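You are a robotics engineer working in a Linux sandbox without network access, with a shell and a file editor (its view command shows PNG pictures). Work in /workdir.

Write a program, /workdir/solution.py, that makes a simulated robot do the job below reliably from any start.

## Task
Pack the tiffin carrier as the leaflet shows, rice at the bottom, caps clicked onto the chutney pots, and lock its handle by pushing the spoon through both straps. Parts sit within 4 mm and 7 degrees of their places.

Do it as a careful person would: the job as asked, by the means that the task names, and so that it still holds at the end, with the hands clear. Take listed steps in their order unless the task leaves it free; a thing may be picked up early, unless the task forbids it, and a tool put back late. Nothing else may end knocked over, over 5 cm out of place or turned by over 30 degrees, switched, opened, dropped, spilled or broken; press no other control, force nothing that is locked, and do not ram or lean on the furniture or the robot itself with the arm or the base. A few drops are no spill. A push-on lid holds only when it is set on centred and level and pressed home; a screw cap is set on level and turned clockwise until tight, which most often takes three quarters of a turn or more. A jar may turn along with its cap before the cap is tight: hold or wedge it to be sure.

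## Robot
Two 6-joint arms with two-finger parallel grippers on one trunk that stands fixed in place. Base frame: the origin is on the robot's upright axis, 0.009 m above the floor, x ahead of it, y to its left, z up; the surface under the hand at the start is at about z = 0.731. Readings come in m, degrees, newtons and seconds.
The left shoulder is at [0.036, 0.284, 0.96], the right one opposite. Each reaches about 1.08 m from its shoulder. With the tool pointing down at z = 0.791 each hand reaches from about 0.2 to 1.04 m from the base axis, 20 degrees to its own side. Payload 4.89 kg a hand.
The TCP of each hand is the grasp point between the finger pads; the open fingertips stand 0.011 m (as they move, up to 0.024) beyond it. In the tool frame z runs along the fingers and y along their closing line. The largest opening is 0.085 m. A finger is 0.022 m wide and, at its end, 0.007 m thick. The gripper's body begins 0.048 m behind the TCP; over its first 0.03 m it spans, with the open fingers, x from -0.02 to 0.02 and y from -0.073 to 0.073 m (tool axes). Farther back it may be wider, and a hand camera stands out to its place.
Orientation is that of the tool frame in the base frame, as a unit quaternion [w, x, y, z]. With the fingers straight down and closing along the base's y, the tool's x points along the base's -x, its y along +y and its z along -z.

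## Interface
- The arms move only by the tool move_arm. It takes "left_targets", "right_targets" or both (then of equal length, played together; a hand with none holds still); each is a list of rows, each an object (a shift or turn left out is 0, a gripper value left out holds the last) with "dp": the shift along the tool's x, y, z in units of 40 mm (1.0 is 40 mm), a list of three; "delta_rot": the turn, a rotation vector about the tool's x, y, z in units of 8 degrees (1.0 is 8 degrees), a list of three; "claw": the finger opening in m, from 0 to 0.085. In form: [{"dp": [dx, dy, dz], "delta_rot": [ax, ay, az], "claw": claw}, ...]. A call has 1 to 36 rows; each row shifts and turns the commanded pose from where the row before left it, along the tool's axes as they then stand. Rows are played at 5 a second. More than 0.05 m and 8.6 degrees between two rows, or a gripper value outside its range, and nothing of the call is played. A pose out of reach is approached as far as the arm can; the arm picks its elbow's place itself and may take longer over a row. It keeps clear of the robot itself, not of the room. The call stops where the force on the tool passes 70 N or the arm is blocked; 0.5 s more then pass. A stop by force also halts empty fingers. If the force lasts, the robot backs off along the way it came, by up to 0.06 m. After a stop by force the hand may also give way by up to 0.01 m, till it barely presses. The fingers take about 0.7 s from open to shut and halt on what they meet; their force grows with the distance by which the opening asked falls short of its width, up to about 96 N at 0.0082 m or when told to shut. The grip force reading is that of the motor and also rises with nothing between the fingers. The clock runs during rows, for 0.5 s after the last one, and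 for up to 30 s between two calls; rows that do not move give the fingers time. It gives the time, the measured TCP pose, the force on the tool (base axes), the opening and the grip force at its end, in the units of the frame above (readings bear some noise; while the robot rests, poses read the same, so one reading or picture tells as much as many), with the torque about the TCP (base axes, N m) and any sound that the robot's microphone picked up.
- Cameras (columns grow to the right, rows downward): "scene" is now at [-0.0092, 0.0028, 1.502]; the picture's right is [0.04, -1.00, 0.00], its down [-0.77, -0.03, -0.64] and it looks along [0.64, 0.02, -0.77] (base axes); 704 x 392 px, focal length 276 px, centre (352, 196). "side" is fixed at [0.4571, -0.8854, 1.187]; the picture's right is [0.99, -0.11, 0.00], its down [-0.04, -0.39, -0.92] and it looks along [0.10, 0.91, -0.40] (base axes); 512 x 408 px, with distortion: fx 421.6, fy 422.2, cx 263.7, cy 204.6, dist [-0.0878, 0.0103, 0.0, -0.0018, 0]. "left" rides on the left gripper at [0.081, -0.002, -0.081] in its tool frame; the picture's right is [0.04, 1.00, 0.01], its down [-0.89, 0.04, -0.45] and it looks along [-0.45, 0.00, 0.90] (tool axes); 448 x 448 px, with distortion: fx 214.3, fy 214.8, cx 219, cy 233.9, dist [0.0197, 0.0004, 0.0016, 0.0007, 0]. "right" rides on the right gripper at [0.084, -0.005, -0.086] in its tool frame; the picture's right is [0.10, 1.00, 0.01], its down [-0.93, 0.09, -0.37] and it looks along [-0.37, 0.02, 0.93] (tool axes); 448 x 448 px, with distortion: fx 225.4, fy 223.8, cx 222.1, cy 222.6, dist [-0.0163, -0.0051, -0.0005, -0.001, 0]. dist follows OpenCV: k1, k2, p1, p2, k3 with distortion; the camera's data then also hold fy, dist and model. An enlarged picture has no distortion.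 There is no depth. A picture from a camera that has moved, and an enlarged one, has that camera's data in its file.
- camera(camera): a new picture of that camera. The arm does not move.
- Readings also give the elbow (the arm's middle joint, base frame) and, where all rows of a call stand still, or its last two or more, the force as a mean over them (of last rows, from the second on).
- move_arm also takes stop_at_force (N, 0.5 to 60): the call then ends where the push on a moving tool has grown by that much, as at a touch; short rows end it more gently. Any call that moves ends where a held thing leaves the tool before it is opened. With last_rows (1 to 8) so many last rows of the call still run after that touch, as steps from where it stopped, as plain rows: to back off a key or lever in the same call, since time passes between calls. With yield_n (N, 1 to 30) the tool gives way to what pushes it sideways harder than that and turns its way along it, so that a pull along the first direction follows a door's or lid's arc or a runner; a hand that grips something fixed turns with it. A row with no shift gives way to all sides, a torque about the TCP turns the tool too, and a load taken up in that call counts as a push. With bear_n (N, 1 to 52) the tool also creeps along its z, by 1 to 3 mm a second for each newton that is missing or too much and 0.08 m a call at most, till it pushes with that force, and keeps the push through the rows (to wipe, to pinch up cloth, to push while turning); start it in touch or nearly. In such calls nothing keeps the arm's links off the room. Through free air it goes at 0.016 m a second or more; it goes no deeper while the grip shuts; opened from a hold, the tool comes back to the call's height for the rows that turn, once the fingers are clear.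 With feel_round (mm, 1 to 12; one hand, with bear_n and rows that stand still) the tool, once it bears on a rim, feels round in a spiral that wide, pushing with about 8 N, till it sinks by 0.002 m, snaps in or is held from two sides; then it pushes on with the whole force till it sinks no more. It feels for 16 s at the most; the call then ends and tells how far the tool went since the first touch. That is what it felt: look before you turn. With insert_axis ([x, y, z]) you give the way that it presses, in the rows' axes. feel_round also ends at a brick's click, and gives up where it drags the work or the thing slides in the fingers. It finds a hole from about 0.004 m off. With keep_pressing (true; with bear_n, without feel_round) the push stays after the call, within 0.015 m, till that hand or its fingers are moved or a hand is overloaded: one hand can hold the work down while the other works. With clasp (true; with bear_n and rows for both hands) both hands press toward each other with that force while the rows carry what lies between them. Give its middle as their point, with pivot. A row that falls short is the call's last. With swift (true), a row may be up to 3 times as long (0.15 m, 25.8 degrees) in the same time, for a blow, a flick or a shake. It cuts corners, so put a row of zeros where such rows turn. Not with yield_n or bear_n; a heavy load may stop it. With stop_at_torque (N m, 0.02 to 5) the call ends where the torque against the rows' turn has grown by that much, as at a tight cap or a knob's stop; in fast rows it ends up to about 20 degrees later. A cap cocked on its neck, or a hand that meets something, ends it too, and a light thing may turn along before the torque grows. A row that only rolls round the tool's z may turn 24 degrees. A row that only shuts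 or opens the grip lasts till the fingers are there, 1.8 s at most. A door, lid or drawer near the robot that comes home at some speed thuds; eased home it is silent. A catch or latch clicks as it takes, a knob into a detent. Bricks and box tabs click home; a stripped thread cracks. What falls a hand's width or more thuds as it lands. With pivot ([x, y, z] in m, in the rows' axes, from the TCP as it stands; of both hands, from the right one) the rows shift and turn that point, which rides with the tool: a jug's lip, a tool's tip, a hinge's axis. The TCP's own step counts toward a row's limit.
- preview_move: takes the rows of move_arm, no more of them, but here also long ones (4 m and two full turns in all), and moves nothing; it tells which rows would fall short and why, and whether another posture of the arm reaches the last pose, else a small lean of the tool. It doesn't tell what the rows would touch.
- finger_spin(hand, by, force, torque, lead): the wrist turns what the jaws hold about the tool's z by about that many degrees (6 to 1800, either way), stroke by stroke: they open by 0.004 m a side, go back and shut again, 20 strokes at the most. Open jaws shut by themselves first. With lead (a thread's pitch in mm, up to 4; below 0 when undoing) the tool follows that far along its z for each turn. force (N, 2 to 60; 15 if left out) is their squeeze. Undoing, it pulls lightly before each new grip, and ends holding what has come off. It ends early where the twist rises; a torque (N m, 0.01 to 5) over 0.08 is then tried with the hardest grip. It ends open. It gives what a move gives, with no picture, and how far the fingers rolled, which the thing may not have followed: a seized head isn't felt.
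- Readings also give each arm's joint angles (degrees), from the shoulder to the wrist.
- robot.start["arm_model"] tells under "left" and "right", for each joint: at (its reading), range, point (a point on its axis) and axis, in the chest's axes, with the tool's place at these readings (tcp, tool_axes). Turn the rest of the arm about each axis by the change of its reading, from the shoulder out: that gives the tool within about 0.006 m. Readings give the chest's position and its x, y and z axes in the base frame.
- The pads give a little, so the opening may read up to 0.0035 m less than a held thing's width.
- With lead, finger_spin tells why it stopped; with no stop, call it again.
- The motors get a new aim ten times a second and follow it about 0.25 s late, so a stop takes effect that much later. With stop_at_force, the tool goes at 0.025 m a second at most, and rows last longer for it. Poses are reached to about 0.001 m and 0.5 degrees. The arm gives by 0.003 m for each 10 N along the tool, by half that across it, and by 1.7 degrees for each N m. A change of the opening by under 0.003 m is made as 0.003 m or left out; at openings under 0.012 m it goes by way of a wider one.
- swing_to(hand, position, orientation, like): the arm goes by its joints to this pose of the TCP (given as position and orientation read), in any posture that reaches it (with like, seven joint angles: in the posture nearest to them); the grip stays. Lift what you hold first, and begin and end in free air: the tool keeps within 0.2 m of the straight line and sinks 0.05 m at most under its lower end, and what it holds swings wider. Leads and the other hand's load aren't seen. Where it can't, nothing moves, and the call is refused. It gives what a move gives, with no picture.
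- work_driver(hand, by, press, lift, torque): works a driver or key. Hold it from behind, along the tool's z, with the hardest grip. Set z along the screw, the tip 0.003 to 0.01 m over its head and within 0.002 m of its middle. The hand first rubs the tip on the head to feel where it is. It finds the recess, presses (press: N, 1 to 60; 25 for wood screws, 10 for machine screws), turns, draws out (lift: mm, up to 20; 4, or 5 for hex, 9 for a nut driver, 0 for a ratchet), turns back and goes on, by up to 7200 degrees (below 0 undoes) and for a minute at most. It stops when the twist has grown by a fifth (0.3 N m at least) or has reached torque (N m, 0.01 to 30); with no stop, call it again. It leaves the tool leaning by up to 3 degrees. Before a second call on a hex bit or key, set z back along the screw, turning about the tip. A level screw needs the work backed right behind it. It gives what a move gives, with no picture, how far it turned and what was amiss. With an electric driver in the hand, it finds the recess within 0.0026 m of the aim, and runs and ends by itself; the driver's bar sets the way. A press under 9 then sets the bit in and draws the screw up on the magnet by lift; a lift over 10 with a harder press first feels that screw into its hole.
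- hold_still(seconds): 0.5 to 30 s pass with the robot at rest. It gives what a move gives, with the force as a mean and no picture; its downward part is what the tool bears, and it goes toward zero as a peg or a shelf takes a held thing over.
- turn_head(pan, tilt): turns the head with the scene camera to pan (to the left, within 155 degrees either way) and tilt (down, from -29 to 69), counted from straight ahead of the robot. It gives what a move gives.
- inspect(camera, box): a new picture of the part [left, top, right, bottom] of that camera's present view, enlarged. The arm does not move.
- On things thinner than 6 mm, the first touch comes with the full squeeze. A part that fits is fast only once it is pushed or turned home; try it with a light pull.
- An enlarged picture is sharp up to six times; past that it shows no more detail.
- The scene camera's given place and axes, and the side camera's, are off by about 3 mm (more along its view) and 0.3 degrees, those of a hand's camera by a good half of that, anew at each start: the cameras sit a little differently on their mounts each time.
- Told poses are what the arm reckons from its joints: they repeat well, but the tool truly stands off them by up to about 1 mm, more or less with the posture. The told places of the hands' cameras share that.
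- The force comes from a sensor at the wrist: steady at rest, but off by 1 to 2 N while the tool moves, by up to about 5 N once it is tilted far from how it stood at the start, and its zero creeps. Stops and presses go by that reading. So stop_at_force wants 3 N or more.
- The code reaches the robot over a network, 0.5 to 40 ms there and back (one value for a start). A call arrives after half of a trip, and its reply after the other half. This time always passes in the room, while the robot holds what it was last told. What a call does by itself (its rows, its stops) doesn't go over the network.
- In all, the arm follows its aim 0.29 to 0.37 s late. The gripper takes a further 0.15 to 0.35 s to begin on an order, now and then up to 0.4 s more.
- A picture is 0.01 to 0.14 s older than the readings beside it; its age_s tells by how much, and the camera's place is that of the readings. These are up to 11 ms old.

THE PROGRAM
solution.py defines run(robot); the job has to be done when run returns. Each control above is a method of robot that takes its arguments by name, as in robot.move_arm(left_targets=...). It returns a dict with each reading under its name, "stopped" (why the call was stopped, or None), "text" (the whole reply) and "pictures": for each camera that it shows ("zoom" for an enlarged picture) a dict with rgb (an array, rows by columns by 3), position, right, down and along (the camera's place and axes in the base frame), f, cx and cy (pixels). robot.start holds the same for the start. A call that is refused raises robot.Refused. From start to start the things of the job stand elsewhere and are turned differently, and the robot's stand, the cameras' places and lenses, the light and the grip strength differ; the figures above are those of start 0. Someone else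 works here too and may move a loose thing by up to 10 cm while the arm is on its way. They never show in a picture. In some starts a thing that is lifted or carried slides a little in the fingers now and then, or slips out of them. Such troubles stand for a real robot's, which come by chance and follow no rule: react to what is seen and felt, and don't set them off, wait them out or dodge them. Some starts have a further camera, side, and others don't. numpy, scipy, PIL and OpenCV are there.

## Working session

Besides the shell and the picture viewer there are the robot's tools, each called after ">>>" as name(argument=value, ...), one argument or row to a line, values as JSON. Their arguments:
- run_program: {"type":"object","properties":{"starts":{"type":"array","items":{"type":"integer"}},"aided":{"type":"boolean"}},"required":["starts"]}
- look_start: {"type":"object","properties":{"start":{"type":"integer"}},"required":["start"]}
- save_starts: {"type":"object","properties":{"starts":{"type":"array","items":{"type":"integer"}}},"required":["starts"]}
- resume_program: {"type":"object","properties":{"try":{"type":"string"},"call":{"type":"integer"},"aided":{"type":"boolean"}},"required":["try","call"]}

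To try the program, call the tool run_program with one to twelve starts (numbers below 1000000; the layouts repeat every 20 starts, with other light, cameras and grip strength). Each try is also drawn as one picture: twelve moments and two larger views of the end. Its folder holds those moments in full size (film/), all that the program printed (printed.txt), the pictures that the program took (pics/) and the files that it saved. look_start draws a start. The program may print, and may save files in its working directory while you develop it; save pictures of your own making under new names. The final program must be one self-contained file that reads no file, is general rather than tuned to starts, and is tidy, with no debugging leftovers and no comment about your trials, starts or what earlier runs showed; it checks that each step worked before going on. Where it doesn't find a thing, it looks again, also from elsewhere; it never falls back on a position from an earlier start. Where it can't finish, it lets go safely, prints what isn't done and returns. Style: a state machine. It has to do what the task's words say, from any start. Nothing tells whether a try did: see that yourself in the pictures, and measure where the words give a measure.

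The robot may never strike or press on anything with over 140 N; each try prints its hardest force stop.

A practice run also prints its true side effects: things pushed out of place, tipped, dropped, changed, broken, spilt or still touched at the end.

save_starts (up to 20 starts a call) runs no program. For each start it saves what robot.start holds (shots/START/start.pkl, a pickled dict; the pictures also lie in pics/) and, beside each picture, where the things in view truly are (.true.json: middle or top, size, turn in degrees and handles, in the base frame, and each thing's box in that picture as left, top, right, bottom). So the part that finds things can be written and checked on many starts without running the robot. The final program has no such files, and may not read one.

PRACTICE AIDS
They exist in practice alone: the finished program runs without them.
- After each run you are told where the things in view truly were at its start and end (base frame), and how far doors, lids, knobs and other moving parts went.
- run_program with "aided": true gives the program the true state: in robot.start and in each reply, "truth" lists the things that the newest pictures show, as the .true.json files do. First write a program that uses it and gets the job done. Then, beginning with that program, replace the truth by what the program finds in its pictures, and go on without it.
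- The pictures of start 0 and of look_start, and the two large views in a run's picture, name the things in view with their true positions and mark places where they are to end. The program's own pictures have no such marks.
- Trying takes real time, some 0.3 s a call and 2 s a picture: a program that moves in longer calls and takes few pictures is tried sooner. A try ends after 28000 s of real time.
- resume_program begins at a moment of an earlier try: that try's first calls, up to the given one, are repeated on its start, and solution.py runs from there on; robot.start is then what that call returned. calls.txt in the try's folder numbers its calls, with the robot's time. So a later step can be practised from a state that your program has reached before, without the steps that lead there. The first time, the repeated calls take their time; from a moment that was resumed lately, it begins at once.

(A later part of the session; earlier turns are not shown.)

```bash
cd /workdir && cat src/d_parts.py src/e_sight.py
```

```text
# ------------------------------------------------------------------------------------------------------- parts

TIN_RADIUS, TIN_HEIGHT, TIN_WALL, TIN_FLOOR, TIN_PITCH = 63.6, 47.0, 1.25, 4.5, 43.0
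FRAME_FLOOR, STRAP_AT, STRAP_TOP, SLOT_SILL, HANDLE_SEAT = 3.3, 67.6, 172.6, 155.3, 150.0
BOARD_HEIGHT, DIVIDER_TOP, LINER_TOP, POT_HEIGHT, LID_HEIGHT = 11.3, 14.0, 12.5, 27.0, 18.0


@dataclass
class Outline:
    """Edge points with their tangents.

    Seen from the eye, the part's own colour lies left of an outer edge (sense 1), right of an inner edge (-1), and
    on either side of an edge of sense 0.
    """
    points: np.ndarray
    tangents: np.ndarray
    sense: np.ndarray

    def __add__(self, other):
        return Outline(np.r_[self.points, other.points], np.r_[self.tangents, other.tangents],
                       np.r_[self.sense, other.sense])

    def __getitem__(self, which):
        return Outline(self.points[which], self.tangents[which], self.sense[which])

    def placed(self, pose, scale=1.0):
        return Outline(pose @ (scale * self.points), self.tangents @ pose.axes.T, self.sense)

    def both_ends(self):
        return self + self.placed(turn(z=180))

    def inner(self):
        return Outline(self.points, self.tangents, -self.sense)

    def either_side(self):
        return Outline(self.points, self.tangents, 0 * self.sense)


def trace(corners, spacing=2.0, closed=False):
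    corners = np.array(corners, float)
    if closed:
        corners = np.r_[corners, corners[:1]]
    sides = np.diff(corners, axis=0)
    marks = np.r_[0, np.cumsum(np.linalg.norm(sides, axis=1))]
    count = int(marks[-1] / spacing) + 1
    along = (np.arange(count) + 0.5) * marks[-1] / count
    side = np.searchsorted(marks, along) - 1
    tangents = unit(sides[side])
    return Outline(corners[side] + tangents * (along - marks[side])[:, None], tangents, np.ones(count))


def flat(corners, z, spacing=2.0, closed=False):
    return trace([(x, y, z) for x, y in corners], spacing, closed)


def ring(radius, z, spacing=2.0):
    return trace(circle(radius, z, 180), spacing, closed=True)


def silhouette(points, eye, spacing=1.5):
    """The outline of the convex solid that the points span."""
    toward = unit(eye - points.mean(axis=0))
    right = unit(np.cross((0, 1, 0), toward))
    seen = (points - eye) @ np.c_[right, np.cross(toward, right)] / ((eye - points) @ toward)[:, None]
    return trace(points[cv2.convexHull(np.float32(1000 * seen), returnPoints=False)[:, 0]], spacing, closed=True)


def sighted(points, eye, z):
    """Where the lines of sight to some points pass a height."""
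    rays = eye - points
    return points[:, :2] + rays[:, :2] * (z - points[:, 2:]) / rays[:, 2:]


def revolved(profile):
    return np.vstack([circle(radius, z, 60) for radius, z in profile])


def rim(radius, wall, z, spacing):
    return ring(radius, z, spacing) + ring(radius - wall, z, spacing).inner()


TIN_RIM = rim(TIN_RADIUS, TIN_WALL, TIN_HEIGHT, 3.5)
LUG_TOP = flat([(65.5, -1.45), (74.3, -1.45), (74.3, 1.45), (65.5, 1.45)], 0, 1.2)
LUG_BODY = lattice((62, 74.3), (-1.45, 1.45), (-9.8, 0))
LUG_PLACES = [turn(z=yaw) @ shift(0, y, TIN_HEIGHT - 9.8) for yaw, y in product((0, 180), (-10.8, 10.8))]


def tin_outline(eye):
    outline = TIN_RIM
    for place in LUG_PLACES:
        sides = silhouette(LUG_BODY, place.inverse() @ eye).either_side()
        lug = (LUG_TOP + sides[(sides.points[:, 2] < -0.5) & (sides.points[:, 0] > 65)]).placed(place)
        outline += lug[apart(sighted(lug.points, eye, TIN_HEIGHT), 0) > TIN_RADIUS + 1]
    return outline


def strap_outline(eye, lowest, spacing):
    faces = STRAP_AT + np.array([-1.4, 1.4])
    corners = np.r_[lattice(faces, (-8.25, 8.25), (lowest, STRAP_TOP - 7.8)), lattice(faces, (-3.5, 3.5), STRAP_TOP)]
    strap = silhouette(corners, eye, spacing).either_side()
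    return strap[strap.points[:, 2] > lowest + 1]


def straps_outline(eye, lowest=SLOT_SILL - 6, spacing=0.8):
    half_turn = turn(z=180)
    return strap_outline(eye, lowest, spacing) + strap_outline(half_turn @ eye, lowest, spacing).placed(half_turn)


def frame_outline(eye):
    floor = ring(61.6, FRAME_FLOOR, 3)
    chock = flat([(64, -9.5), (72, -9.5), (72, 9.5), (64, 9.5)], 5.7)
    chocks = (chock.placed(turn(z=45)) + chock.placed(turn(z=-45))).both_ends()
    return floor[np.abs(floor.points[:, 1]) > 10] + chocks + straps_outline(eye, FRAME_FLOOR, 4)


def leaflet_outline(eye):
    return trace([(40, 209, 50), (0, 209, -8), (0, -209, -8), (40, -209, 50)], 4)


IDLI_BODY = revolved([(14, 0), (19.6, 2.8), (22.1, 6), (22.95, 11.7), (22.4, 13.8), (20.4, 16.1), (16.3, 18.7), (9, 21)])
CAP_BODY = revolved([(24.4, 0), (24.4, 9.8), (23.4, 11)])
LADDU_BALL = revolved([(14.6, 11.8), (15.4, 15), (15, 18.5), (11.7, 26.6), (7.5, 30.7), (3, 32)])


def pot_outline(eye):
    return rim(21.6, 1.0, POT_HEIGHT, 1.5)


def lid_outline(eye):
    return ring(64, 5.5, 3) + ring(23, LID_HEIGHT).either_side()


def handle_outline(eye):
    """The plate and its slots, as far as the grip above them doesn't hide them."""
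    end = flat([(20, -12.25), (73.6, -12.25), (73.6, 12.25), (20, 12.25)], 4.0)
    slot = flat([(65.35, -9), (69.85, -9), (69.85, 9), (65.35, 9)], 4.0, 1.2, closed=True).inner()
    plate = (end + slot).both_ends()
    return plate[np.any(np.abs(sighted(plate.points, eye, 48)) > (33, 9.5), axis=1)]


def seated_handle_outline(eye):
    tips = straps_outline(eye + HANDLE_SEAT * UP, HANDLE_SEAT + 4).placed(shift(z=-HANDLE_SEAT))
    return handle_outline(eye).either_side() + tips


def spoon_outline(eye):
    stem = flat([(55, 4.25), (-90, 4.25)], 4.2, 3) + flat([(-90, -4.25), (55, -4.25)], 4.2, 3)
    tip = flat([(-90, 4.25), (-99, 2), (-99, -2), (-90, -4.25)], 4.2, 0.4)
    bowl = trace(circle(1, 3.0, 60) * (20.7, 14.4, 1) + (78, 0, 0), 1.2, closed=True)
    return stem + tip + bowl[bowl.points[:, 0] > 58]


def span(low, high, spacing=6.0):
    return np.linspace(low, high, int((high - low) / spacing) + 2)


def disc(radius, z):
    points = lattice(span(-radius, radius), span(-radius, radius), z)
    return np.r_[points[apart(points, 0) < radius], ring(radius, z, 4).points]


def tin_solid(filling):
    rings = [(TIN_RADIUS - TIN_WALL / 2, z) for z in span(5, TIN_HEIGHT, 10)]
    return np.vstack([disc(60, filling)] + [ring(radius, z, 4).points for radius, z in rings] +
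                     [lattice((-74, -69, 69, 74), (-12, 12), (28, 37))])


FRAME_SOLID = np.r_[disc(72, 5.7), lattice((-69, -66.2, 66.2, 69), span(-8.25, 8.25), span(0, STRAP_TOP))]
LEAFLET_SOLID = turn(y=-56).moved((-10, 0, -10)) @ lattice(span(0, 320, 10), span(-218, 218, 10), 0)
HANDLE_SOLID = np.vstack([lattice(span(-x, x), (-y, y), z)
                          for x, y, z in ((73.6, 12.3, 5), (46, 12, 18), (39, 10, 32), (31, 8, 44), (31, 8, 55))])
SPOON_SOLID = np.r_[spoon_outline(UP).points, lattice((-76, 34), span(-15, 15), 2)]
BOARD_SOLID = lattice(span(-375, 375), span(-95, 224), 0)

PALE, WARM, BLUE = np.array([0.25, 0.3, 0.45]), np.array([0.6, 0.1, -0.7]), np.array([-0.6, 0.0, 0.6])


@dataclass(eq=False)
class Kind:
    """What the parts of one sort have in common."""
    name: str
    outline: callable           # its edges as seen from a point
    solid: np.ndarray           # points on its surface, for keeping clear of it
    radius: float
    level: float                # the height of its outline
    period: int = 0             # the turn after which it looks the same, 0 if it is round
    yaws: range = range(1)      # the turns to try when spotting it
    tint: np.ndarray = field(default_factory=lambda: PALE)

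    def seen(self, pose, scale, eye):
        return self.outline(pose.inverse() @ eye / scale).placed(pose, scale)

    @property
    def small(self):
        return self.radius < 30

    @property
    def plain(self):
        """The kind without the details that are too small to spot it by."""
        return ANY_TIN if self in TINS else self

    @property
    def on_any_ground(self):
        """The kind as it is sought in front of steel or paper, where a pale part may be the darker one."""
        if self not in (IDLI, LID, HANDLE, SPOON):
            return self
        return replace(self, outline=lambda eye: self.outline(eye).either_side())


LEAFLET = Kind("leaflet", leaflet_outline, LEAFLET_SOLID, 209, 0, 360, range(-24, 25, 2))
FRAME = Kind("frame", frame_outline, FRAME_SOLID, 72, FRAME_FLOOR, 180, range(60, 121, 3))
STRAPS = Kind("straps", straps_outline, FRAME_SOLID, 72, SLOT_SILL, 180)
ANY_TIN = Kind("tin", lambda eye: TIN_RIM, TIN_RIM.points, 74, TIN_HEIGHT)
RICE_TIN = Kind("rice tin", tin_outline, tin_solid(32.6), 74, TIN_HEIGHT, 180)
QUARTERED_TIN = Kind("quartered tin", tin_outline, tin_solid(DIVIDER_TOP), 74, TIN_HEIGHT, 180)
GREEN_TIN = Kind("green tin", tin_outline, tin_solid(LINER_TOP), 74, TIN_HEIGHT, 180)
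LID = Kind("lid", lid_outline, np.r_[disc(64, 6.5), disc(40, 9.5), disc(23, LID_HEIGHT)], 64, 5.5)
HANDLE = Kind("handle", handle_outline, HANDLE_SOLID, 75, 4, 180, range(0, 180, 4))
SEATED_HANDLE = Kind("seated handle", seated_handle_outline, HANDLE_SOLID, 75, 4, 180, range(0, 180, 4))
SPOON = Kind("spoon", spoon_outline, SPOON_SOLID, 99, 4, 360, range(0, 360, 3))
CAP = Kind("cap", partial(silhouette, CAP_BODY), CAP_BODY, 24.5, 5.5, tint=BLUE)
POT = Kind("pot", pot_outline, revolved([(21.5, z) for z in (3, 11, 19, POT_HEIGHT)]), 21.5, POT_HEIGHT)
IDLI = Kind("idli", partial(silhouette, IDLI_BODY), IDLI_BODY, 23, 10.5)
LADDU = Kind("laddu", partial(silhouette, LADDU_BALL), LADDU_BALL, 16, 18, tint=WARM)
TINS = RICE_TIN, QUARTERED_TIN, GREEN_TIN


# --------------------------------------------------------------------------------------- finding and measuring

@dataclass
class Fit:
    """A part's pose and size, and the share of its visible outline that lies on edges in the pictures."""
    pose: Pose
    scale: float
    quality: float
    correction: Pose


# How far from the outline edges are sought, in each round of a fit.
CLOSE_REACHES, REACHES, WIDE_REACHES = (1.2, 1, 0.6), (3, 2, 1, 0.6), (4, 3, 2, 1, 1, 0.6)


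def best_of(fits):
    return max(fits, key=attrgetter("quality"), default=None)


def nearest_edges(view, outline, tint, reach):
    """For each outline point: the direction across the edge, the way to the best edge, and that edge's strength."""
    across = unit(np.cross(outline.tangents, view.pose.p - outline.points))
    step = view.pixel_size(outline.points.mean(axis=0))
    count = max(2, int(reach / step) + 1)
    offsets = np.arange(-count - 2, count + 3)
    line = outline.points[:, None] + across[:, None] * (offsets * step)[:, None]
    profile = sum(view.sample(view.tones, line + outline.tangents[:, None] * step * k) for k in (-1.5, 0, 1.5)) / 3
    fall = (profile[:, :-2] - profile[:, 2:]) / 2
    sense = outline.sense[:, None]
    strength = np.where(sense, sense * (fall @ tint), np.sqrt((fall ** 2).mean(axis=2)))
    before, here, after = strength[:, :-2], strength[:, 1:-1], strength[:, 2:]
    merit = np.where((here >= before) & (here > after), here, 0) * np.exp(-0.5 * (offsets[2:-2] / count) ** 2)
    best = np.arange(len(merit)), merit.argmax(axis=1)
    fraction = 0.5 * (after - before)[best] / np.maximum((2 * here - before - after)[best], 1e-6)
    return across, (offsets[2:-2][best[1]] + np.clip(fraction, -0.5, 0.5)) * step, here[best] * (merit[best] > 0)


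def fit(kind, views, guess, scale, slack, reaches=REACHES, pivot=None):
    """Lays a part's outline onto the edges in the views.

    The slack says how far each unknown may be off: shift and turn in the pivot's axes, then, where given, the
    scale, and shift and turn of the camera on its mount.
    """
    pivot = pivot or guess
    slack = np.r_[slack, np.zeros(13 - len(slack))]
    found, gone = Fit(guess, scale, 0.0, Pose()), np.zeros(13)
    for reach in reaches:
        middle = (found.pose @ guess.inverse() @ pivot).p
        slopes, errors, strengths = [], [], []
        for view in views:
            whole = kind.seen(found.pose, found.scale, view.pose.p)
            outline = whole[view.shows(whole.points)]
            if len(outline.points) < 8:
                continue
            across, error, strength = nearest_edges(view, outline, kind.tint, reach)
            levers, rays = outline.points - middle, outline.points - view.pose.p
            slopes.append(np.c_[across @ pivot.axes, np.radians(np.cross(levers, across)) @ pivot.axes,
                                np.sum((outline.points - found.pose.p) * across, axis=1),
                                -across @ view.pose.axes, -np.radians(np.cross(rays, across)) @ view.pose.axes])
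            errors.append(error)
            strengths.append(strength)
        if not slopes:
            return Fit(guess, scale, 0.0, Pose())
        slopes, errors = np.vstack(slopes) * slack, np.concatenate(errors)
        trust = np.clip(np.concatenate(strengths) / 4 - 0.25, 0, 1)
        change = np.zeros(13)
        for spread in np.geomspace(reach, max(reach / 4, 0.2), 8):
            weighted = slopes.T * 2 * trust / (1 + ((errors - slopes @ change) / spread) ** 2) ** 2
            change = np.linalg.solve(weighted @ slopes + np.eye(13), weighted @ errors - gone)
        gone += change
        borne = np.exp(-2 * (errors - slopes @ change) ** 2) * (trust > 0.1)
        quality = borne.sum() / max(len(borne), 0.4 * len(whole.points))
        change *= slack
        about = Pose(middle, pivot.axes)
        pose = about @ turn(*change[3:6]).moved(change[:3]) @ about.inverse() @ found.pose
        nudge = turn(*change[10:]).moved(change[7:10])
        for view in views:
            view.pose = view.pose @ nudge
        found = Fit(pose, found.scale * (1 + change[6]), quality, found.correction @ nudge)
    return found


def refit(kind, views, guesses, scale, slack):
    """The best fit from several guesses. A fit has to be the better the further it lies from the first guess."""
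    def merit(found):
        change = guesses[0].inverse() @ found.pose
        return found.quality - 0.02 * (np.linalg.norm(change.p) + abs(change.yaw))
    close = fit(kind, views, guesses[0], scale, slack, CLOSE_REACHES)
    return max([close] + [fit(kind, views, guess, scale, slack) for guess in guesses], key=merit)


def spot(kind, view, around, extent, scale, yaws=(0,), cell=1.5, most=1):
    """Slides a part's outline over the level plane round a pose; gives the best (score, pose) pairs."""
    margin = int(1.3 * kind.radius * scale / cell) + 3
    xs, ys = (cell * np.arange(-int(half / cell) - margin, int(half / cell) + margin + 1) for half in extent)
    middle = around.p + UP * kind.level * scale
    plane = (middle + lattice(xs, ys, 0)).reshape(len(xs), len(ys), 3)
    blur = 0.4 * cell / view.pixel_size(middle)
    plan = view.sample(cv2.GaussianBlur(view.tones @ np.float32(kind.tint), (0, 0), blur), plane)
    rise = np.tensordot((1, 1j), np.gradient(cv2.GaussianBlur(plan, (0, 0), 0.7)), 1)
    rise *= view.shows(plane) / np.hypot(np.abs(rise), 4)
    scores = []
    for yaw in yaws:
        outline = kind.seen(around @ turn(z=yaw), scale, view.pose.p)
        outline = outline[outline.sense == outline.sense.max()]
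        power = 1 if outline.sense[0] else 2    # squaring a direction drops its sign
        rays = outline.points - view.pose.p
        inward = unit(np.cross(outline.tangents, rays)[:, :2])
        cells = (view.pose.p + rays * (middle - view.pose.p)[2] / rays[:, 2:] - middle)[:, :2] / cell
        cells = np.rint(cells - outline.sense[0] * inward / 2).astype(int) + margin
        stencil = np.zeros((2 * margin + 1,) * 2, complex)
        np.add.at(stencil, tuple(np.clip(cells, 0, 2 * margin).T), (inward @ (1, 1j)) ** power / len(rays))
        scores.append(sum(cv2.matchTemplate(np.float32(half(rise ** power)), np.float32(half(stencil)), cv2.TM_CCORR)
                          for half in (np.real, np.imag)))
    best, turned = np.max(scores, axis=0), np.argmax(scores, axis=0)
    peaks = np.argwhere(best == cv2.dilate(best, np.ones((int(20 / cell) | 1,) * 2)))
    peaks = peaks[np.argsort(-best[tuple(peaks.T)])[:most]]
    return [(float(best[i, j]), around.moved((xs[i + margin], ys[j + margin], 0)) @ turn(z=yaws[turned[i, j]]))
            for i, j in peaks]


def support(kind, views, scale, pose):
    """How well a part's outline at a pose is borne out by the views, from 0 to 1."""
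    borne = [np.zeros(1)]
    for view in views:
        outline = kind.seen(pose, scale, view.pose.p)
        _, error, strength = nearest_edges(view, outline, kind.tint, 1.2)
        borne.append((np.clip(strength / 6, 0, 1) * np.exp(-error ** 2))[view.shows(outline.points)])
    return np.concatenate(borne).mean()


def triangulate(kind, views, guess, scale, extent, height_known=False):
    """Spots a part near a guess in each view and puts it where the lines of sight meet."""
    guess, lift = guess.levelled(), UP * kind.level * scale
    yaws = range(-6, 7) if len(kind.yaws) > 1 else (0,)
    weights = np.diag([1e-3, 1e-3, 1e3 if height_known else 1e-3])
    total = weights @ (guess.p + lift)
    for view in views:
        _, pose = spot(kind.plain, view, guess, (extent, extent), scale, yaws, 1.0)[0]
        ray = unit(pose.p + lift - view.pose.p)
        weights += np.eye(3) - np.outer(ray, ray)
        total += view.pose.p - ray * (ray @ view.pose.p)
    return Pose(np.linalg.solve(weights, total) - lift, pose.axes)


def measure(kind, views, guess, scale, extent=25, twist=90, seated=False):
    """The pose of a part near a guess.

    It counts as level, and if it should be seated as at the height guessed, unless the views clearly say otherwise.
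    """
    fits, spin = [], 3 * bool(kind.period)
    for height_known in (True, False) if seated else (False,):
        pose = triangulate(kind, views, guess, scale, extent, height_known)
        if kind in TINS:
            turned = (pose @ turn(z=yaw) for yaw in span(-twist, twist, 1.5))
            pose = max(turned, key=partial(support, kind, views, scale))
        guesses, rise = ([guess, pose], 0.2) if height_known else ([pose], 5)
        fits.append(refit(kind, views, guesses, scale, (5, 5, rise, 0, 0, spin)))
    lowest = guess.p[2] - 3 if seated else -np.inf
    if fits[-1].pose.p[2] < lowest:
        fits, pose = fits[:1], fits[0].pose
    best = fits[-1] if fits[-1].quality > fits[0].quality + 0.1 else fits[0]
    if kind in (FRAME, LADDU):
        return best
    middle = shift(z=kind.level * scale)
    starts = [pose @ middle @ turn(*lean) for lean in (circle(20, 0, 4) if kind.small else [(0, 0)])]
    slack = 5, 5, 5, 15 * (kind.name != SPOON.name), 15, spin     # the spoon is too narrow to show a roll
    tilted = best_of(fit(kind, views, start @ middle.inverse(), scale, slack, WIDE_REACHES, start) for start in starts)
    margin = 0.06 + 0.07 * kind.small + 0.07 * seated
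    return tilted if tilted.quality > best_of(fits).quality + margin and tilted.pose.p[2] > lowest else best


def measure_held(kind, views, tool, held, scale):
    """The pose of a part in the fingers, where it may have slid or turned between the pads."""
    pads = shift(z=18)
    if kind in TINS:
        slid = [held.raised(z) @ turn(z=yaw) for z, yaw in product((0, 5), (0, 3, -3, 6, -6, 9, -9))][1:]
    else:
        slides = [shift(x=5), shift(x=-5), shift(z=5), shift(z=-5)]
        slides += [turn(y=angle) for angle in (6, -6, 14, -14) if kind not in (IDLI, LADDU)]
        slid = [pads @ slide @ pads.inverse() @ held for slide in slides]
    fits, merits = [], []
    for pose, reaches in [(held, CLOSE_REACHES)] + [(pose, WIDE_REACHES) for pose in [held] + slid]:
        start = tool @ pose
        if kind.small:  # one view tells little about its distance
            axes, slack = views[0].pose.axes, (1.5, 1.5, 0.25, 1.5 * (kind in (POT, CAP)))
        else:
            axes, slack = start.axes, (1, 1, 0.1 if kind is SPOON else 1, 1.5, 1.5, 2 * bool(kind.period))
        fits.append(fit(kind.on_any_ground, views, start, scale, slack, reaches, Pose(tool @ pads.p, axes)))
        merits.append(fits[-1].quality - 0.03 * (np.linalg.norm(fits[-1].pose.p - start.p) + (pose is not held)))
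    return fits[np.argmax(merits)]


@dataclass
class Look:
    """A part's face in a picture: its colour, how much brighter it is than its surroundings, and how broken up."""
    warmth: float
    green: float
    contrast: float
    roughness: float


def look_of(kind, view, pose, scale):
    rings = np.array([circle(kind.radius * share, kind.level, 48) for share in (0.2, 0.4, 0.5, 0.6, 1.25)])
    tones = view.sample(view.tones, pose @ (scale * rings))
    light = tones[:4].mean(axis=2)
    red, green, blue = np.moveaxis(tones[:4], 2, 0) / light
    return Look(np.median(red - blue), np.percentile(green - np.maximum(red, blue), 75),
                light.mean() / np.median(tones[4]), 10 * np.abs(np.diff(light[2:], 2)).mean() / light.mean())


# How many parts there are of each kind, the least score of their outline, and their look. The larger come first.
SIGNS = {
    LEAFLET: (1, 0.60, lambda look: True),
    FRAME: (1, 0.70, lambda look: look.roughness < 0.3),
    LID: (1, 0.72, lambda look: look.roughness < 0.17),
    RICE_TIN: (1, 0.45, lambda look: look.warmth > 0.22 and look.roughness > 0.3),
    GREEN_TIN: (1, 0.45, lambda look: look.green > 0.075),
    QUARTERED_TIN: (1, 0.45, lambda look: look.warmth <= 0.22 and look.green <= 0.075 and look.roughness >= 0.17),
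    SPOON: (1, 0.75, lambda look: True),
    HANDLE: (1, 0.65, lambda look: True),
    CAP: (2, 0.35, lambda look: look.warmth < -0.15),
    POT: (2, 0.50, lambda look: look.warmth > 0.15 and look.green < -0.07),
    LADDU: (2, 0.60, lambda look: look.warmth > 0.3),
    IDLI: (4, 0.33, lambda look: abs(look.warmth) <= 0.15 and look.contrast > 1.3 and look.roughness < 0.25),
}


def recognise(kind, view, around, extent, scale):
    """A fit for all that looks like a part of a kind, on the level plane round a point."""
    count, least, suits = SIGNS[kind]
    cell = 4 if kind is LEAFLET else 2.5 if len(kind.yaws) > 1 else 1.5
    for score, pose in spot(kind.plain, view, Pose(around), extent, scale, kind.yaws, cell, 4 * count):
        if score > least and suits(look_of(kind, view, pose, scale)):
            found = fit(kind.plain, [view], pose, scale, (4, 4, 0, 0, 0, 3 * bool(kind.plain.period), 0.03))
            found.quality = (score + found.quality) / 2
            if found.quality > least:
                yield found
```

```bash
cd /workdir && cat src/f_bench.py
```

```text
# ------------------------------------------------------------------------------------------- what is on the bench

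@dataclass(eq=False)
class Part:
    kind: Kind
    pose: Pose
    loose: bool = True
    tries: int = 0
    slips: int = 0
    grasps: tuple = ()      # the tool poses in which it has been taken so far


class Bench:
    """Where the parts are, as last seen. The board's frame is that of the carrier: x to the left, y to the robot."""

    def __init__(self, frame_pose, scale):
        self.board, self.scale = frame_pose, scale
        self.frame = Part(FRAME, frame_pose, loose=False)
        self.parts = [self.frame]

    def anchor(self, frame_pose, scale):
        """Takes a better measurement of the frame, and carries the other parts along."""
        for part in self.parts:
            part.pose = Pose(frame_pose.p + (part.pose.p - self.board.p) * scale / self.scale, part.pose.axes)
        self.board = self.frame.pose = frame_pose
        self.scale = scale

    def loose(self, kind=None):
        return [part for part in self.parts if part.loose and kind in (None, part.kind)]

    def solid(self, part):
        return part.pose @ (part.kind.solid * (1 if part.kind is LEAFLET else self.scale))

    def obstacles(self, point, but=None):
        """Points on each thing that stands within a hand's length of a place."""
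        solids = [self.solid(part) for part in self.parts if part is not but] + [self.board @ (self.scale * BOARD_SOLID)]
        return [points for solid in solids if len(points := solid[apart(solid, point) < 220])]

    @property
    def table(self):
        return self.board.p[2] - BOARD_HEIGHT * self.scale

    @property
    def safe_height(self):
        """Nothing but the leaflet reaches this high."""
        return max(self.solid(part)[:, 2].max() for part in self.parts if part.kind is not LEAFLET) + 16

    def aside(self, point):
        """How far a point lies to the left of the carrier."""
        return (self.board.inverse() @ point)[0]

    def in_carrier(self, point):
        return apart(point, self.frame.pose.p) < TIN_RADIUS * self.scale

    def vacant(self, point, part):
        """Whether a part can be at a point: not under the table, and not in the place of its like."""
        return point[2] > self.table - 6 and not any(
            other.kind is part.kind and apart(other.pose.p, point) < part.kind.radius for other in self.parts if other is not part)

    def covered(self, view, point, parts):
        """Whether a view shows a point within the outline of one of the parts."""
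        pixel = tuple(map(float, view.pixels(point)))
        outlines = (part.kind.plain.seen(part.pose, self.scale, view.pose.p) for part in parts)
        hulls = [self.solid(part) if part.kind is LEAFLET else outline.points[outline.sense > 0]
                 for part, outline in zip(parts, outlines)]
        return any(cv2.pointPolygonTest(cv2.convexHull(np.float32(view.pixels(hull))), pixel, False) > 0 for hull in hulls)

    def notice(self, sights):
        """Takes in what is new in some (view, middle, extent), and forgets the places that parts have left."""
        larger = []
        for kind, (count, _, _) in SIGNS.items():
            fixed = [part for part in self.parts if not part.loose]
            count -= sum(part.kind is kind for part in fixed)
            if count == 0 or kind is LEAFLET:
                continue
            finds = [find for view, around, extent in sights for find in recognise(kind, view, around, extent, self.scale)
                     if np.all(np.abs(self.board.inverse() @ find.pose.p) < (570, 340, 100))
                     and not self.covered(view, find.pose.p + UP * kind.level, fixed + larger)]
            seen = []
            for find in sorted(finds, key=lambda find: -find.quality):
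                known = [part for part in self.loose(kind) if apart(part.pose.p, find.pose.p) < 24]
                if not known and len(seen) < count:
                    known = [Part(kind, find.pose)]
                    self.parts += known
                seen += [part for part in known if part not in seen]
            gone = [part for part in self.loose(kind) if part not in seen and (len(seen) == count or any(
                np.all(np.abs(part.pose.p - around)[:2] < extent) for _, around, extent in sights))]
            for part in gone[:max(len(self.loose(kind)) - count, 0)]:
                self.parts.remove(part)
            larger += self.loose(kind)

    def free_spot(self, part):
        """A place on the board with room round it, near the middle if possible. The spoon goes back on its rests."""
        if part.kind is SPOON and part.pose.p[2] < self.board.p[2] + TIN_HEIGHT:
            return part.pose
        spots = self.board @ (self.scale * lattice(span(-300, 300, 15), span(-20, 150, 15), 0))
        others = np.vstack([self.solid(other)[::3] for other in self.parts if other is not part])
        merits = [min(apart(others, spot).min() - part.kind.radius, 50) + 0.1 * apart(spot, self.board.p)
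                  - 0.12 * abs(self.aside(spot)) for spot in spots]
        return Pose(spots[np.argmax(merits)], self.board.axes)
```

```bash
cd /workdir && cat src/g_arm.py src/h_plan.py
```

```text
# -------------------------------------------------------------------------------------------------------- arms

class Arm:
    """One arm with its gripper and camera."""

    ROW_SHIFT, ROW_TURN, ROWS_A_SECOND, ROWS_A_CALL = 40.0, 8.0, 5, 36
    ROOM_LEFT, ROOM_RIGHT = 535.0, 720.0    # how far the bench runs on beside the carrier

    def __init__(self, robot, name):
        self.robot, self.name = robot, name
        self.side = 1 if name == "left" else -1
        self.reading = robot.start
        self.goal = self.pose
        self.row_axes = self.pose.axes
        self.camera = Camera(robot, name, self.pose)

        model = robot.start["arm_model"][name]
        joints, axes = 1000 * np.array(model["point"]), np.array(model["axis"])
        self.shoulder = joints[0] + 1000 * np.array(robot.start["chest position"])
        self.span = sum(np.linalg.norm(np.cross(joints[b] - joints[a], axes[1])) for a, b in ((1, 3), (3, 4)))
        self.wrist_aside = (joints[5] - joints[0]) @ axes[1]
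        self.wrist_link = abs((joints[6] - joints[5]) @ axes[5])
        self.hand_length = abs((1000 * np.array(model["tcp"]) - joints[5]) @ axes[6])
        self.parking = down().moved(self.shoulder + (440, self.wrist_aside, 220))
        self.board = turn(z=90)
        self.clicked = False

    @property
    def pose(self):
        w, x, y, z = self.reading[self.name + "_orientation"]
        return Pose(1000 * np.array(self.reading[self.name + "_position"]), Rotation.from_quat([x, y, z, w]).as_matrix())

    @property
    def opening(self):
        return min(1000 * self.reading[self.name + "_gripper_width"], WIDE_OPEN)

    @property
    def squeeze(self):
        return self.reading[self.name + "_grip_force"]

    @property
    def force(self):
        return np.array(self.reading[self.name + "_force"])

    @property
    def touched(self):
        return "force" in str(self.reading["stopped"])

    def posture(self, tool):
        """The arm's heading at a tool pose, the tool's turn against that, and where the forearm ends."""
        wrist = tool.p - self.hand_length * tool.axes[:, 2] - self.shoulder
        heading = np.arctan2(wrist[1], wrist[0]) - np.arcsin(np.clip(self.wrist_aside / np.hypot(*wrist[:2]), -1, 1))
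        across = np.array([-np.sin(heading), np.cos(heading), 0])
        joint = wrist - self.wrist_link * unit(np.cross(tool.axes[:, 2], across)) - self.wrist_aside * across
        return np.degrees(heading), wrap((tool @ turn(y=180)).yaw - np.degrees(heading)), joint

    def yaw(self, tool):
        """The tool's turn about the upright, counted the way round that the wrist turns."""
        return sum(self.posture(tool)[:2])

    def reaches(self, *tools):
        """Whether the poses lie within the joints' ranges and keep the forearm over the bench, away from walls."""
        return all(abs(twist) < 155 and np.hypot(*joint[:2]) > 130 and np.linalg.norm(joint) < self.span - 12
                   and -self.ROOM_RIGHT < (self.board.inverse() @ (self.shoulder + joint))[0] < self.ROOM_LEFT
                   for _, twist, joint in map(self.posture, tools))

    def drawn_in(self, pose):
        """The pose, moved level towards the parking place until it is within reach."""
        inward = unit((self.parking.p - pose.p) * (1, 1, 0))
        return next((pose.moved(way * inward) for way in range(0, 200, 10) if self.reaches(pose.moved(way * inward))), pose)

    def steps(self, start, end, speed):
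        """Poses along a straight line, one a row, turning the way round that the wrist allows."""
        yaws = self.yaw(start), self.yaw(end)
        leans = [(down(yaw).inverse() @ pose).rotation for pose, yaw in zip((start, end), yaws)]
        swing = abs(yaws[1] - yaws[0]) + np.linalg.norm(leans[1] - leans[0])
        count = int(max(np.linalg.norm(end.p - start.p) * self.ROWS_A_SECOND / speed, swing / self.ROW_TURN)) + 1
        line = np.linspace(np.r_[start.p, leans[0], yaws[0]], np.r_[end.p, leans[1], yaws[1]], count + 1)
        return [(down(at[6]) @ turn(*at[3:6])).moved(at[:3]) for at in line[1:]]

    def row_to(self, pose, opening):
        """The row that takes the goal to a pose. The robot rounds each row, so the next makes up for that."""
        step = np.round((pose.p - self.goal.p) @ self.row_axes, 1)
        twist = np.round((self.goal.inverse() @ pose).rotation, 2)
        self.goal = self.goal.moved(self.row_axes @ step) @ turn(*twist)
        self.row_axes = self.row_axes @ turn(*twist).axes
        row = {"dp": (step / self.ROW_SHIFT).tolist(), "delta_rot": (twist / self.ROW_TURN).tolist()}
        return row if opening is None else {**row, "claw": float(np.clip(opening, 0, WIDE_OPEN)) / 1000}

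    def play(self, rows, **options):
        """Plays rows and tells whether they ran to their end."""
        self.reading = self.robot.move_arm(**{self.name + "_targets": rows}, **options)
        self.clicked |= "snap" in self.reading["text"].partition("heard:")[2]
        return not self.reading["stopped"] and "out of reach" not in self.reading["text"]

    def try_move(self, *poses, speed=200.0, opening=None, rest=1, **options):
        """Moves through the poses and tells whether the hand got there."""
        path = [self.goal]
        for pose in poses:
            path += self.steps(path[-1], pose, speed)
        path += path[-1:] * rest
        for first in range(1, len(path), self.ROWS_A_CALL):
            rows = [self.row_to(pose, opening) for pose in path[first:first + self.ROWS_A_CALL]]
            if not self.play(rows, **options):
                if np.abs([row["delta_rot"] for row in rows]).sum() * self.ROW_TURN > 0.2 or not self.touched:
                    self.goal, self.row_axes = self.pose, self.pose.axes
                self.goal = Pose(self.pose.p, self.goal.axes)
                return False
        return True

    def move(self, *poses, **options):
        """Moves through the poses into free air, and makes sure by the reading that the hand is there."""
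        for way in (poses, poses[-1:], poses[-1:]):
            if not self.try_move(*way, **options):
                break
            if np.linalg.norm(self.pose.p - self.goal.p) < 4:
                return
            self.goal = Pose(self.pose.p, self.goal.axes)
        raise Trouble(f"the {self.name} arm did not get where it was sent")

    def settle(self, pose, **options):
        """Goes to a pose close by, making up for what the arm stands off its goal."""
        self.goal = self.pose
        self.move(pose, speed=60, rest=2, **options)

    def feel(self, pose, force, speed=20.0, near=0.0):
        """Moves until the hand meets something that doesn't give; returns how far short of the pose it is."""
        short = np.inf
        while not self.try_move(pose, speed=speed, stop_at_force=force):
            before, short = short, np.linalg.norm(pose.p - self.pose.p)
            if not self.touched:
                raise Trouble(f"the {self.name} arm was stopped on its way")
            if short < near or short > before - 0.7:
                return short
        return 0.0

    def claw(self, opening):
        self.play([{"claw": float(np.clip(opening, 0, WIDE_OPEN)) / 1000}, {}, {}])

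    def pinches(self, width):
        """Whether the fingers press on something about so wide. A light touch takes several readings to tell."""
        forces = [self.squeeze]
        while len(forces) < 3 and sum(forces) < 1.05:
            self.play([{}])
            forces.append(self.squeeze)
        return sum(forces) > 1.05 and abs(self.opening - width) < 4.5 and self.opening > 1.5

    def view(self, point, radius):
        return self.camera.view(point, radius, self.pose, self.opening)

    def viewpoint(self, point, direction, distance, yaw):
        """The pose whose camera sees a point, clear of the fingers, from a direction."""
        direction = unit(np.array(direction, float))
        lean = turn(*np.degrees(np.arccos(direction[2])) * unit(np.cross(UP, direction)))
        return (lean @ down(yaw, 8)).moved(point + distance * direction) @ Pose(-self.camera.mount.p)


# ---------------------------------------------------------------------------------------------------- planning

@dataclass
class Hold:
    """How the parts of a kind are gripped and set down."""
    points: list            # the places between the pads, the best first; the fingers close along their y
    width: float
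    squeeze: float          # how much less than the width the fingers are told
    bite: float             # how far the fingertips pass the point
    below: float            # how far below the point a corner of a fingertip may reach
    pitches: tuple          # the leans of the hand that will do, the best first
    sink: float = 1.5       # how far the hand is sent past the seat; soft food is let go above it
    play: float = 10.0      # how far the fingers open to let go
    leans: tuple = (0,)     # the leans with which the part may be let go
    rises: tuple = (0, 3)   # how much higher it may be gripped where the fingertips lack room

    @property
    def soft(self):
        return self.sink < 0

    def grips(self, scale):
        """Each (cost, tool pose in the part's frame)."""
        for rise, (rank, point), pitch in product(self.rises, enumerate(self.points), self.pitches):
            lean = np.radians(abs(pitch))
            bite = min(self.bite * scale, (self.below * scale - 11 * np.sin(lean)) / np.cos(lean))
            point = Pose(scale * point.p, point.axes).raised(rise)
            cost = 0.15 * (rise + self.bite * scale - bite) + 0.04 * (rank // 2) + 0.004 * abs(pitch - self.pitches[0])
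            yield cost, point @ down(0, pitch) @ shift(z=bite - finger_reach(self.width * scale))


RIM_POINTS = [turn(z=yaw) @ shift(0, y, TIN_HEIGHT) for yaw in (0, 25, -25) for y in (62.8, -62.8)]
HOLDS = {
    RICE_TIN: Hold(RIM_POINTS, 3.5, 10, 13.2, 13.2, (0,), 2.0),
    QUARTERED_TIN: Hold(RIM_POINTS, 3.5, 10, 17, 17, (0,), 2.0),
    GREEN_TIN: Hold(RIM_POINTS, 3.5, 10, 17, 17, (0,), 2.0),
    IDLI: Hold([shift(z=11.5)], 45.9, 1.5, 10, 10, (0, 12, -12, 22, -22), -1.5, 1.6, (0, 12, -12)),
    POT: Hold([shift(z=21)], 43, 2.2, 8, 9.5, (0, 8, -8, 16, -16), 1.5, 3.5),
    CAP: Hold([shift(z=8.5)], 48.8, 2.5, 6, 6, (0, 8, -8, 16, -16), 0.5, 3.5),
    LADDU: Hold([shift(z=15.5)], 31.5, 0.25, 9, 13, (0, 10, -10, 20, -20, 30, -30), -1.5, 2.85, (0, 10, -10)),
    LID: Hold([shift(z=16)], 47.3, 6, 4.8, 4.8, (0, 8, -8)),
    HANDLE: Hold([shift(10, 0, 48)], 16.8, 9, 9, 20, (45, 55, 35)),
    SPOON: Hold([shift(76, 0, 5.2)], 28.6, 29, 9, 14, (52, 46, 40), 0.0, rises=(0, 4, 8, 9)),
}


@dataclass
class Step:
    """A line of the leaflet: a part, the earlier step whose part carries it, and its seat on that part."""
    name: str
    kind: Kind
    base: str
    seat: Pose


STEPS = [
    Step("rice tin", RICE_TIN, "frame", shift(z=FRAME_FLOOR)),
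    Step("quartered tin", QUARTERED_TIN, "rice tin", shift(z=TIN_PITCH)),
    *(Step(f"idli {n}", IDLI, "quartered tin", turn(z=135 + 90 * n) @ shift(36.5, 0, TIN_FLOOR)) for n in (1, 2, 3, 4)),
    Step("green tin", GREEN_TIN, "quartered tin", shift(z=TIN_PITCH)),
    *(Step(f"pot {n}", POT, "green tin", shift(0, y, TIN_FLOOR)) for n, y in ((1, -31.5), (2, 31.5))),
    *(Step(f"cap {n}", CAP, f"pot {n}", shift(z=20.6)) for n in (1, 2)),
    *(Step(f"laddu {n}", LADDU, "green tin", shift(x, 0, TIN_FLOOR)) for n, x in ((1, 38.7), (2, -38.7))),
    Step("lid", LID, "green tin", shift(z=TIN_HEIGHT - 4.5)),
    Step("handle", HANDLE, "frame", shift(z=HANDLE_SEAT)),
    Step("spoon", SPOON, "handle", shift(-17, 0, 4.7) @ turn(z=180)),
]


LIFT, OPEN_TO_TAKE, SPOON_STROKE = 45 * UP, 10.0, 160.0
SURROUNDS = {IDLI: DIVIDER_TOP, LADDU: LINER_TOP}   # what the fingertips have to stay above in the tins


@dataclass
class Visit:
    """A way for the hand to a goal: freely down to the hover, by feel from there on."""
    cost: float
    goal: Pose
    way: np.ndarray         # from the goal to the hover
    rest: Pose = None       # where the part then is

    @property
    def hover(self):
        return self.goal.moved(self.way)


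def cheapest(choices):
    return min((choice for choice in choices if choice and choice.cost < np.inf), key=attrgetter("cost"), default=None)


def aloft(arm, bench, tool, load=None):
    """The pose raised until hand and load are at the safe height, with room for the load to sag.

    Where the reach is short, that room is given up and the hand leans towards the shoulder.
    """
    load = np.zeros((1, 3)) if load is None else load
    low = min(lowest_point(tool, 10), (tool @ load)[:, 2].min())
    axis = unit(np.cross(UP, arm.shoulder - tool.p))
    for lean, sag in [(0, 8), (0, 4)] + [(lean, lean) for lean in range(0, 16, 3)]:
        dip = np.linalg.norm(load, axis=1).max() * np.sin(np.radians(sag))
        pose = Pose(tool.p, turn(*lean * axis).axes @ tool.axes).raised(max(bench.safe_height + dip - low, 0))
        if arm.reaches(pose):
            break
    return pose


def risk(obstacles, tools, opening):
    """A cost that grows as the hand comes near things, and is infinite where it would touch one."""
    gaps = np.min([clearances(obstacles, tool, opening) for tool in tools], axis=0)
    return np.inf if gaps.min(initial=20) < 1 else np.exp(-gaps / 4).sum()


def safest(arm, bench, part, visits, opening, load=None):
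    """The visit that costs least once its risk and the wrist's turn are counted in, if any can be made."""
    obstacles, twist = visits and bench.obstacles(visits[0].goal.p, part), arm.posture(arm.goal)[1]
    visits = [replace(visit, cost=visit.cost + 0.0004 * abs(arm.posture(visit.goal)[1] - twist)) for visit in visits
              if arm.reaches(visit.goal, visit.hover)]
    bounds = [visit.cost + risk(obstacles, [visit.goal], opening) for visit in visits]
    best = None
    for index in np.argsort(bounds):
        if bounds[index] >= (best.cost - 0.01 if best else np.inf):
            break
        visit = visits[index]
        top = aloft(arm, bench, visit.hover, load)
        if arm.reaches(top):
            path = arm.steps(top, visit.hover, 150) + arm.steps(visit.hover, visit.goal, 90)
            best = cheapest([best, replace(visit, cost=visit.cost + risk(obstacles, path, opening))])
    return best


def ways_in(bench, kind, seat, goal):
    """The ways from a goal to its hover that suit a kind of part."""
    if not bench.in_carrier(seat.p):
        return [LIFT]
    if kind is SPOON:
        return [seat.axes[:, 0] * SPOON_STROKE * bench.scale]
    if not kind.small:
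        return [bench.frame.pose @ (UP * (STRAP_TOP * bench.scale + 8)) - seat.p]
    height = (30 if kind is CAP else 50) * bench.scale
    return [UP * height] + [unit(UP - goal.axes[:, 2]) * height] * (kind is IDLI)


def plan_release(arm, bench, part, seat, grip):
    """The safest way to set a part on a seat, given the tool's pose in the part's frame."""
    kind, hold, scale = part.kind, HOLDS[part.kind], bench.scale
    pivot, visits, inside = Pose(3 * UP, grip.axes), [], bench.in_carrier(seat.p)
    floor = scale * (SURROUNDS.get(kind, -np.inf) - TIN_FLOOR) if inside else bench.board.p[2] - seat.p[2]
    for lean in hold.leans:
        leant = pivot @ turn(y=lean) @ pivot.inverse()
        height = max(0.15 * abs(lean) - hold.sink, floor + 2.2 - lowest_point(leant @ grip, hold.width * scale))
        for yaw in range(0, 360, kind.period if inside and kind.period else 15):
            rest = seat.raised(height) @ turn(z=yaw) @ leant
            visits += [Visit(0.006 * abs(lean) + 0.02 * max(height, 0), rest @ grip, way, rest) for way in ways_in(bench, kind, seat, rest @ grip)]
    return safest(arm, bench, part, visits, hold.width * scale + hold.play, grip.inverse() @ (scale * kind.solid))


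def alike(tool, other):
    return np.linalg.norm(tool.p - other.p) < 5 and abs(tool.axes[:, 1] @ other.axes[:, 1]) > 0.94


def plan_take(arm, bench, part, seat):
    """The safest way to take a part so that it can then be set on a seat. Grasps that failed before cost more."""
    kind, hold, scale = part.kind, HOLDS[part.kind], bench.scale
    best, floor = None, min(bench.table, bench.solid(part)[:, 2].min())
    for cost, grip in hold.grips(scale):
        if best and cost >= best.cost:
            continue
        goals = [part.pose @ turn(z=yaw) @ grip for yaw in range(0, 360, kind.period or 15)]
        visits = [Visit(cost + 0.2 * sum(alike(goal, tried) for tried in part.grasps), goal, LIFT)
                  for goal in goals if lowest_point(goal, hold.width * scale) > floor + 1]
        take = safest(arm, bench, part, visits, hold.width * scale + OPEN_TO_TAKE, grip.inverse() @ (scale * kind.solid))
        release = take and take is cheapest([best, take]) and plan_release(arm, bench, part, seat, grip)
        if release:
            best = cheapest([best, replace(take, cost=take.cost + release.cost)])
    return best


PRESS_OPENING = 12.0


def plan_press(arm, bench, cap):
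    """The safest way to bring the fingertips, or their lower edge if the hand leans, onto the middle of a cap."""
    top = cap.pose.levelled().raised(11 * bench.scale)
    visits = [Visit(0.02 * abs(pitch), top @ down(yaw, pitch) @ shift(11 * np.sign(pitch), 0, -finger_reach(PRESS_OPENING)),
                    20 * UP) for yaw, pitch in product(range(0, 360, 15), (0, 10, -10))]
    return safest(arm, bench, cap, visits, PRESS_OPENING)


SWINGS = sorted(range(-165, 181, 15), key=abs)


def vantages(arm, bench, point, directions, distance=300, yaw=None):
    """Poses from which an arm's camera sees a point, leaning the directions towards the arm as far as need be."""
    inward = unit((arm.parking.p - point) * (1, 1, 0))
    leaflets = [bench.solid(part) for part in bench.parts if part.kind is LEAFLET]
    yaw = arm.yaw(arm.goal) if yaw is None else yaw

    def free(pose):
        return (arm.reaches(pose) and lowest_point(pose, 10) > bench.safe_height
                and clearances(leaflets, pose, WIDE_OPEN).min(initial=20) >= 20)

    for lean in np.arange(0, 1.5, 0.15):
        poses, last = [], yaw
        for direction in np.array(directions):
            pose = next(filter(free, (arm.viewpoint(point, direction + lean * inward, distance + further, last + change)
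                                      for further in (0, 40, 90) for change in SWINGS)), None)
            if not pose:
                break
            poses, last = poses + [pose], arm.yaw(pose)
        else:
            return poses
    raise Trouble(f"the {arm.name} camera can't get a view of that place")
```

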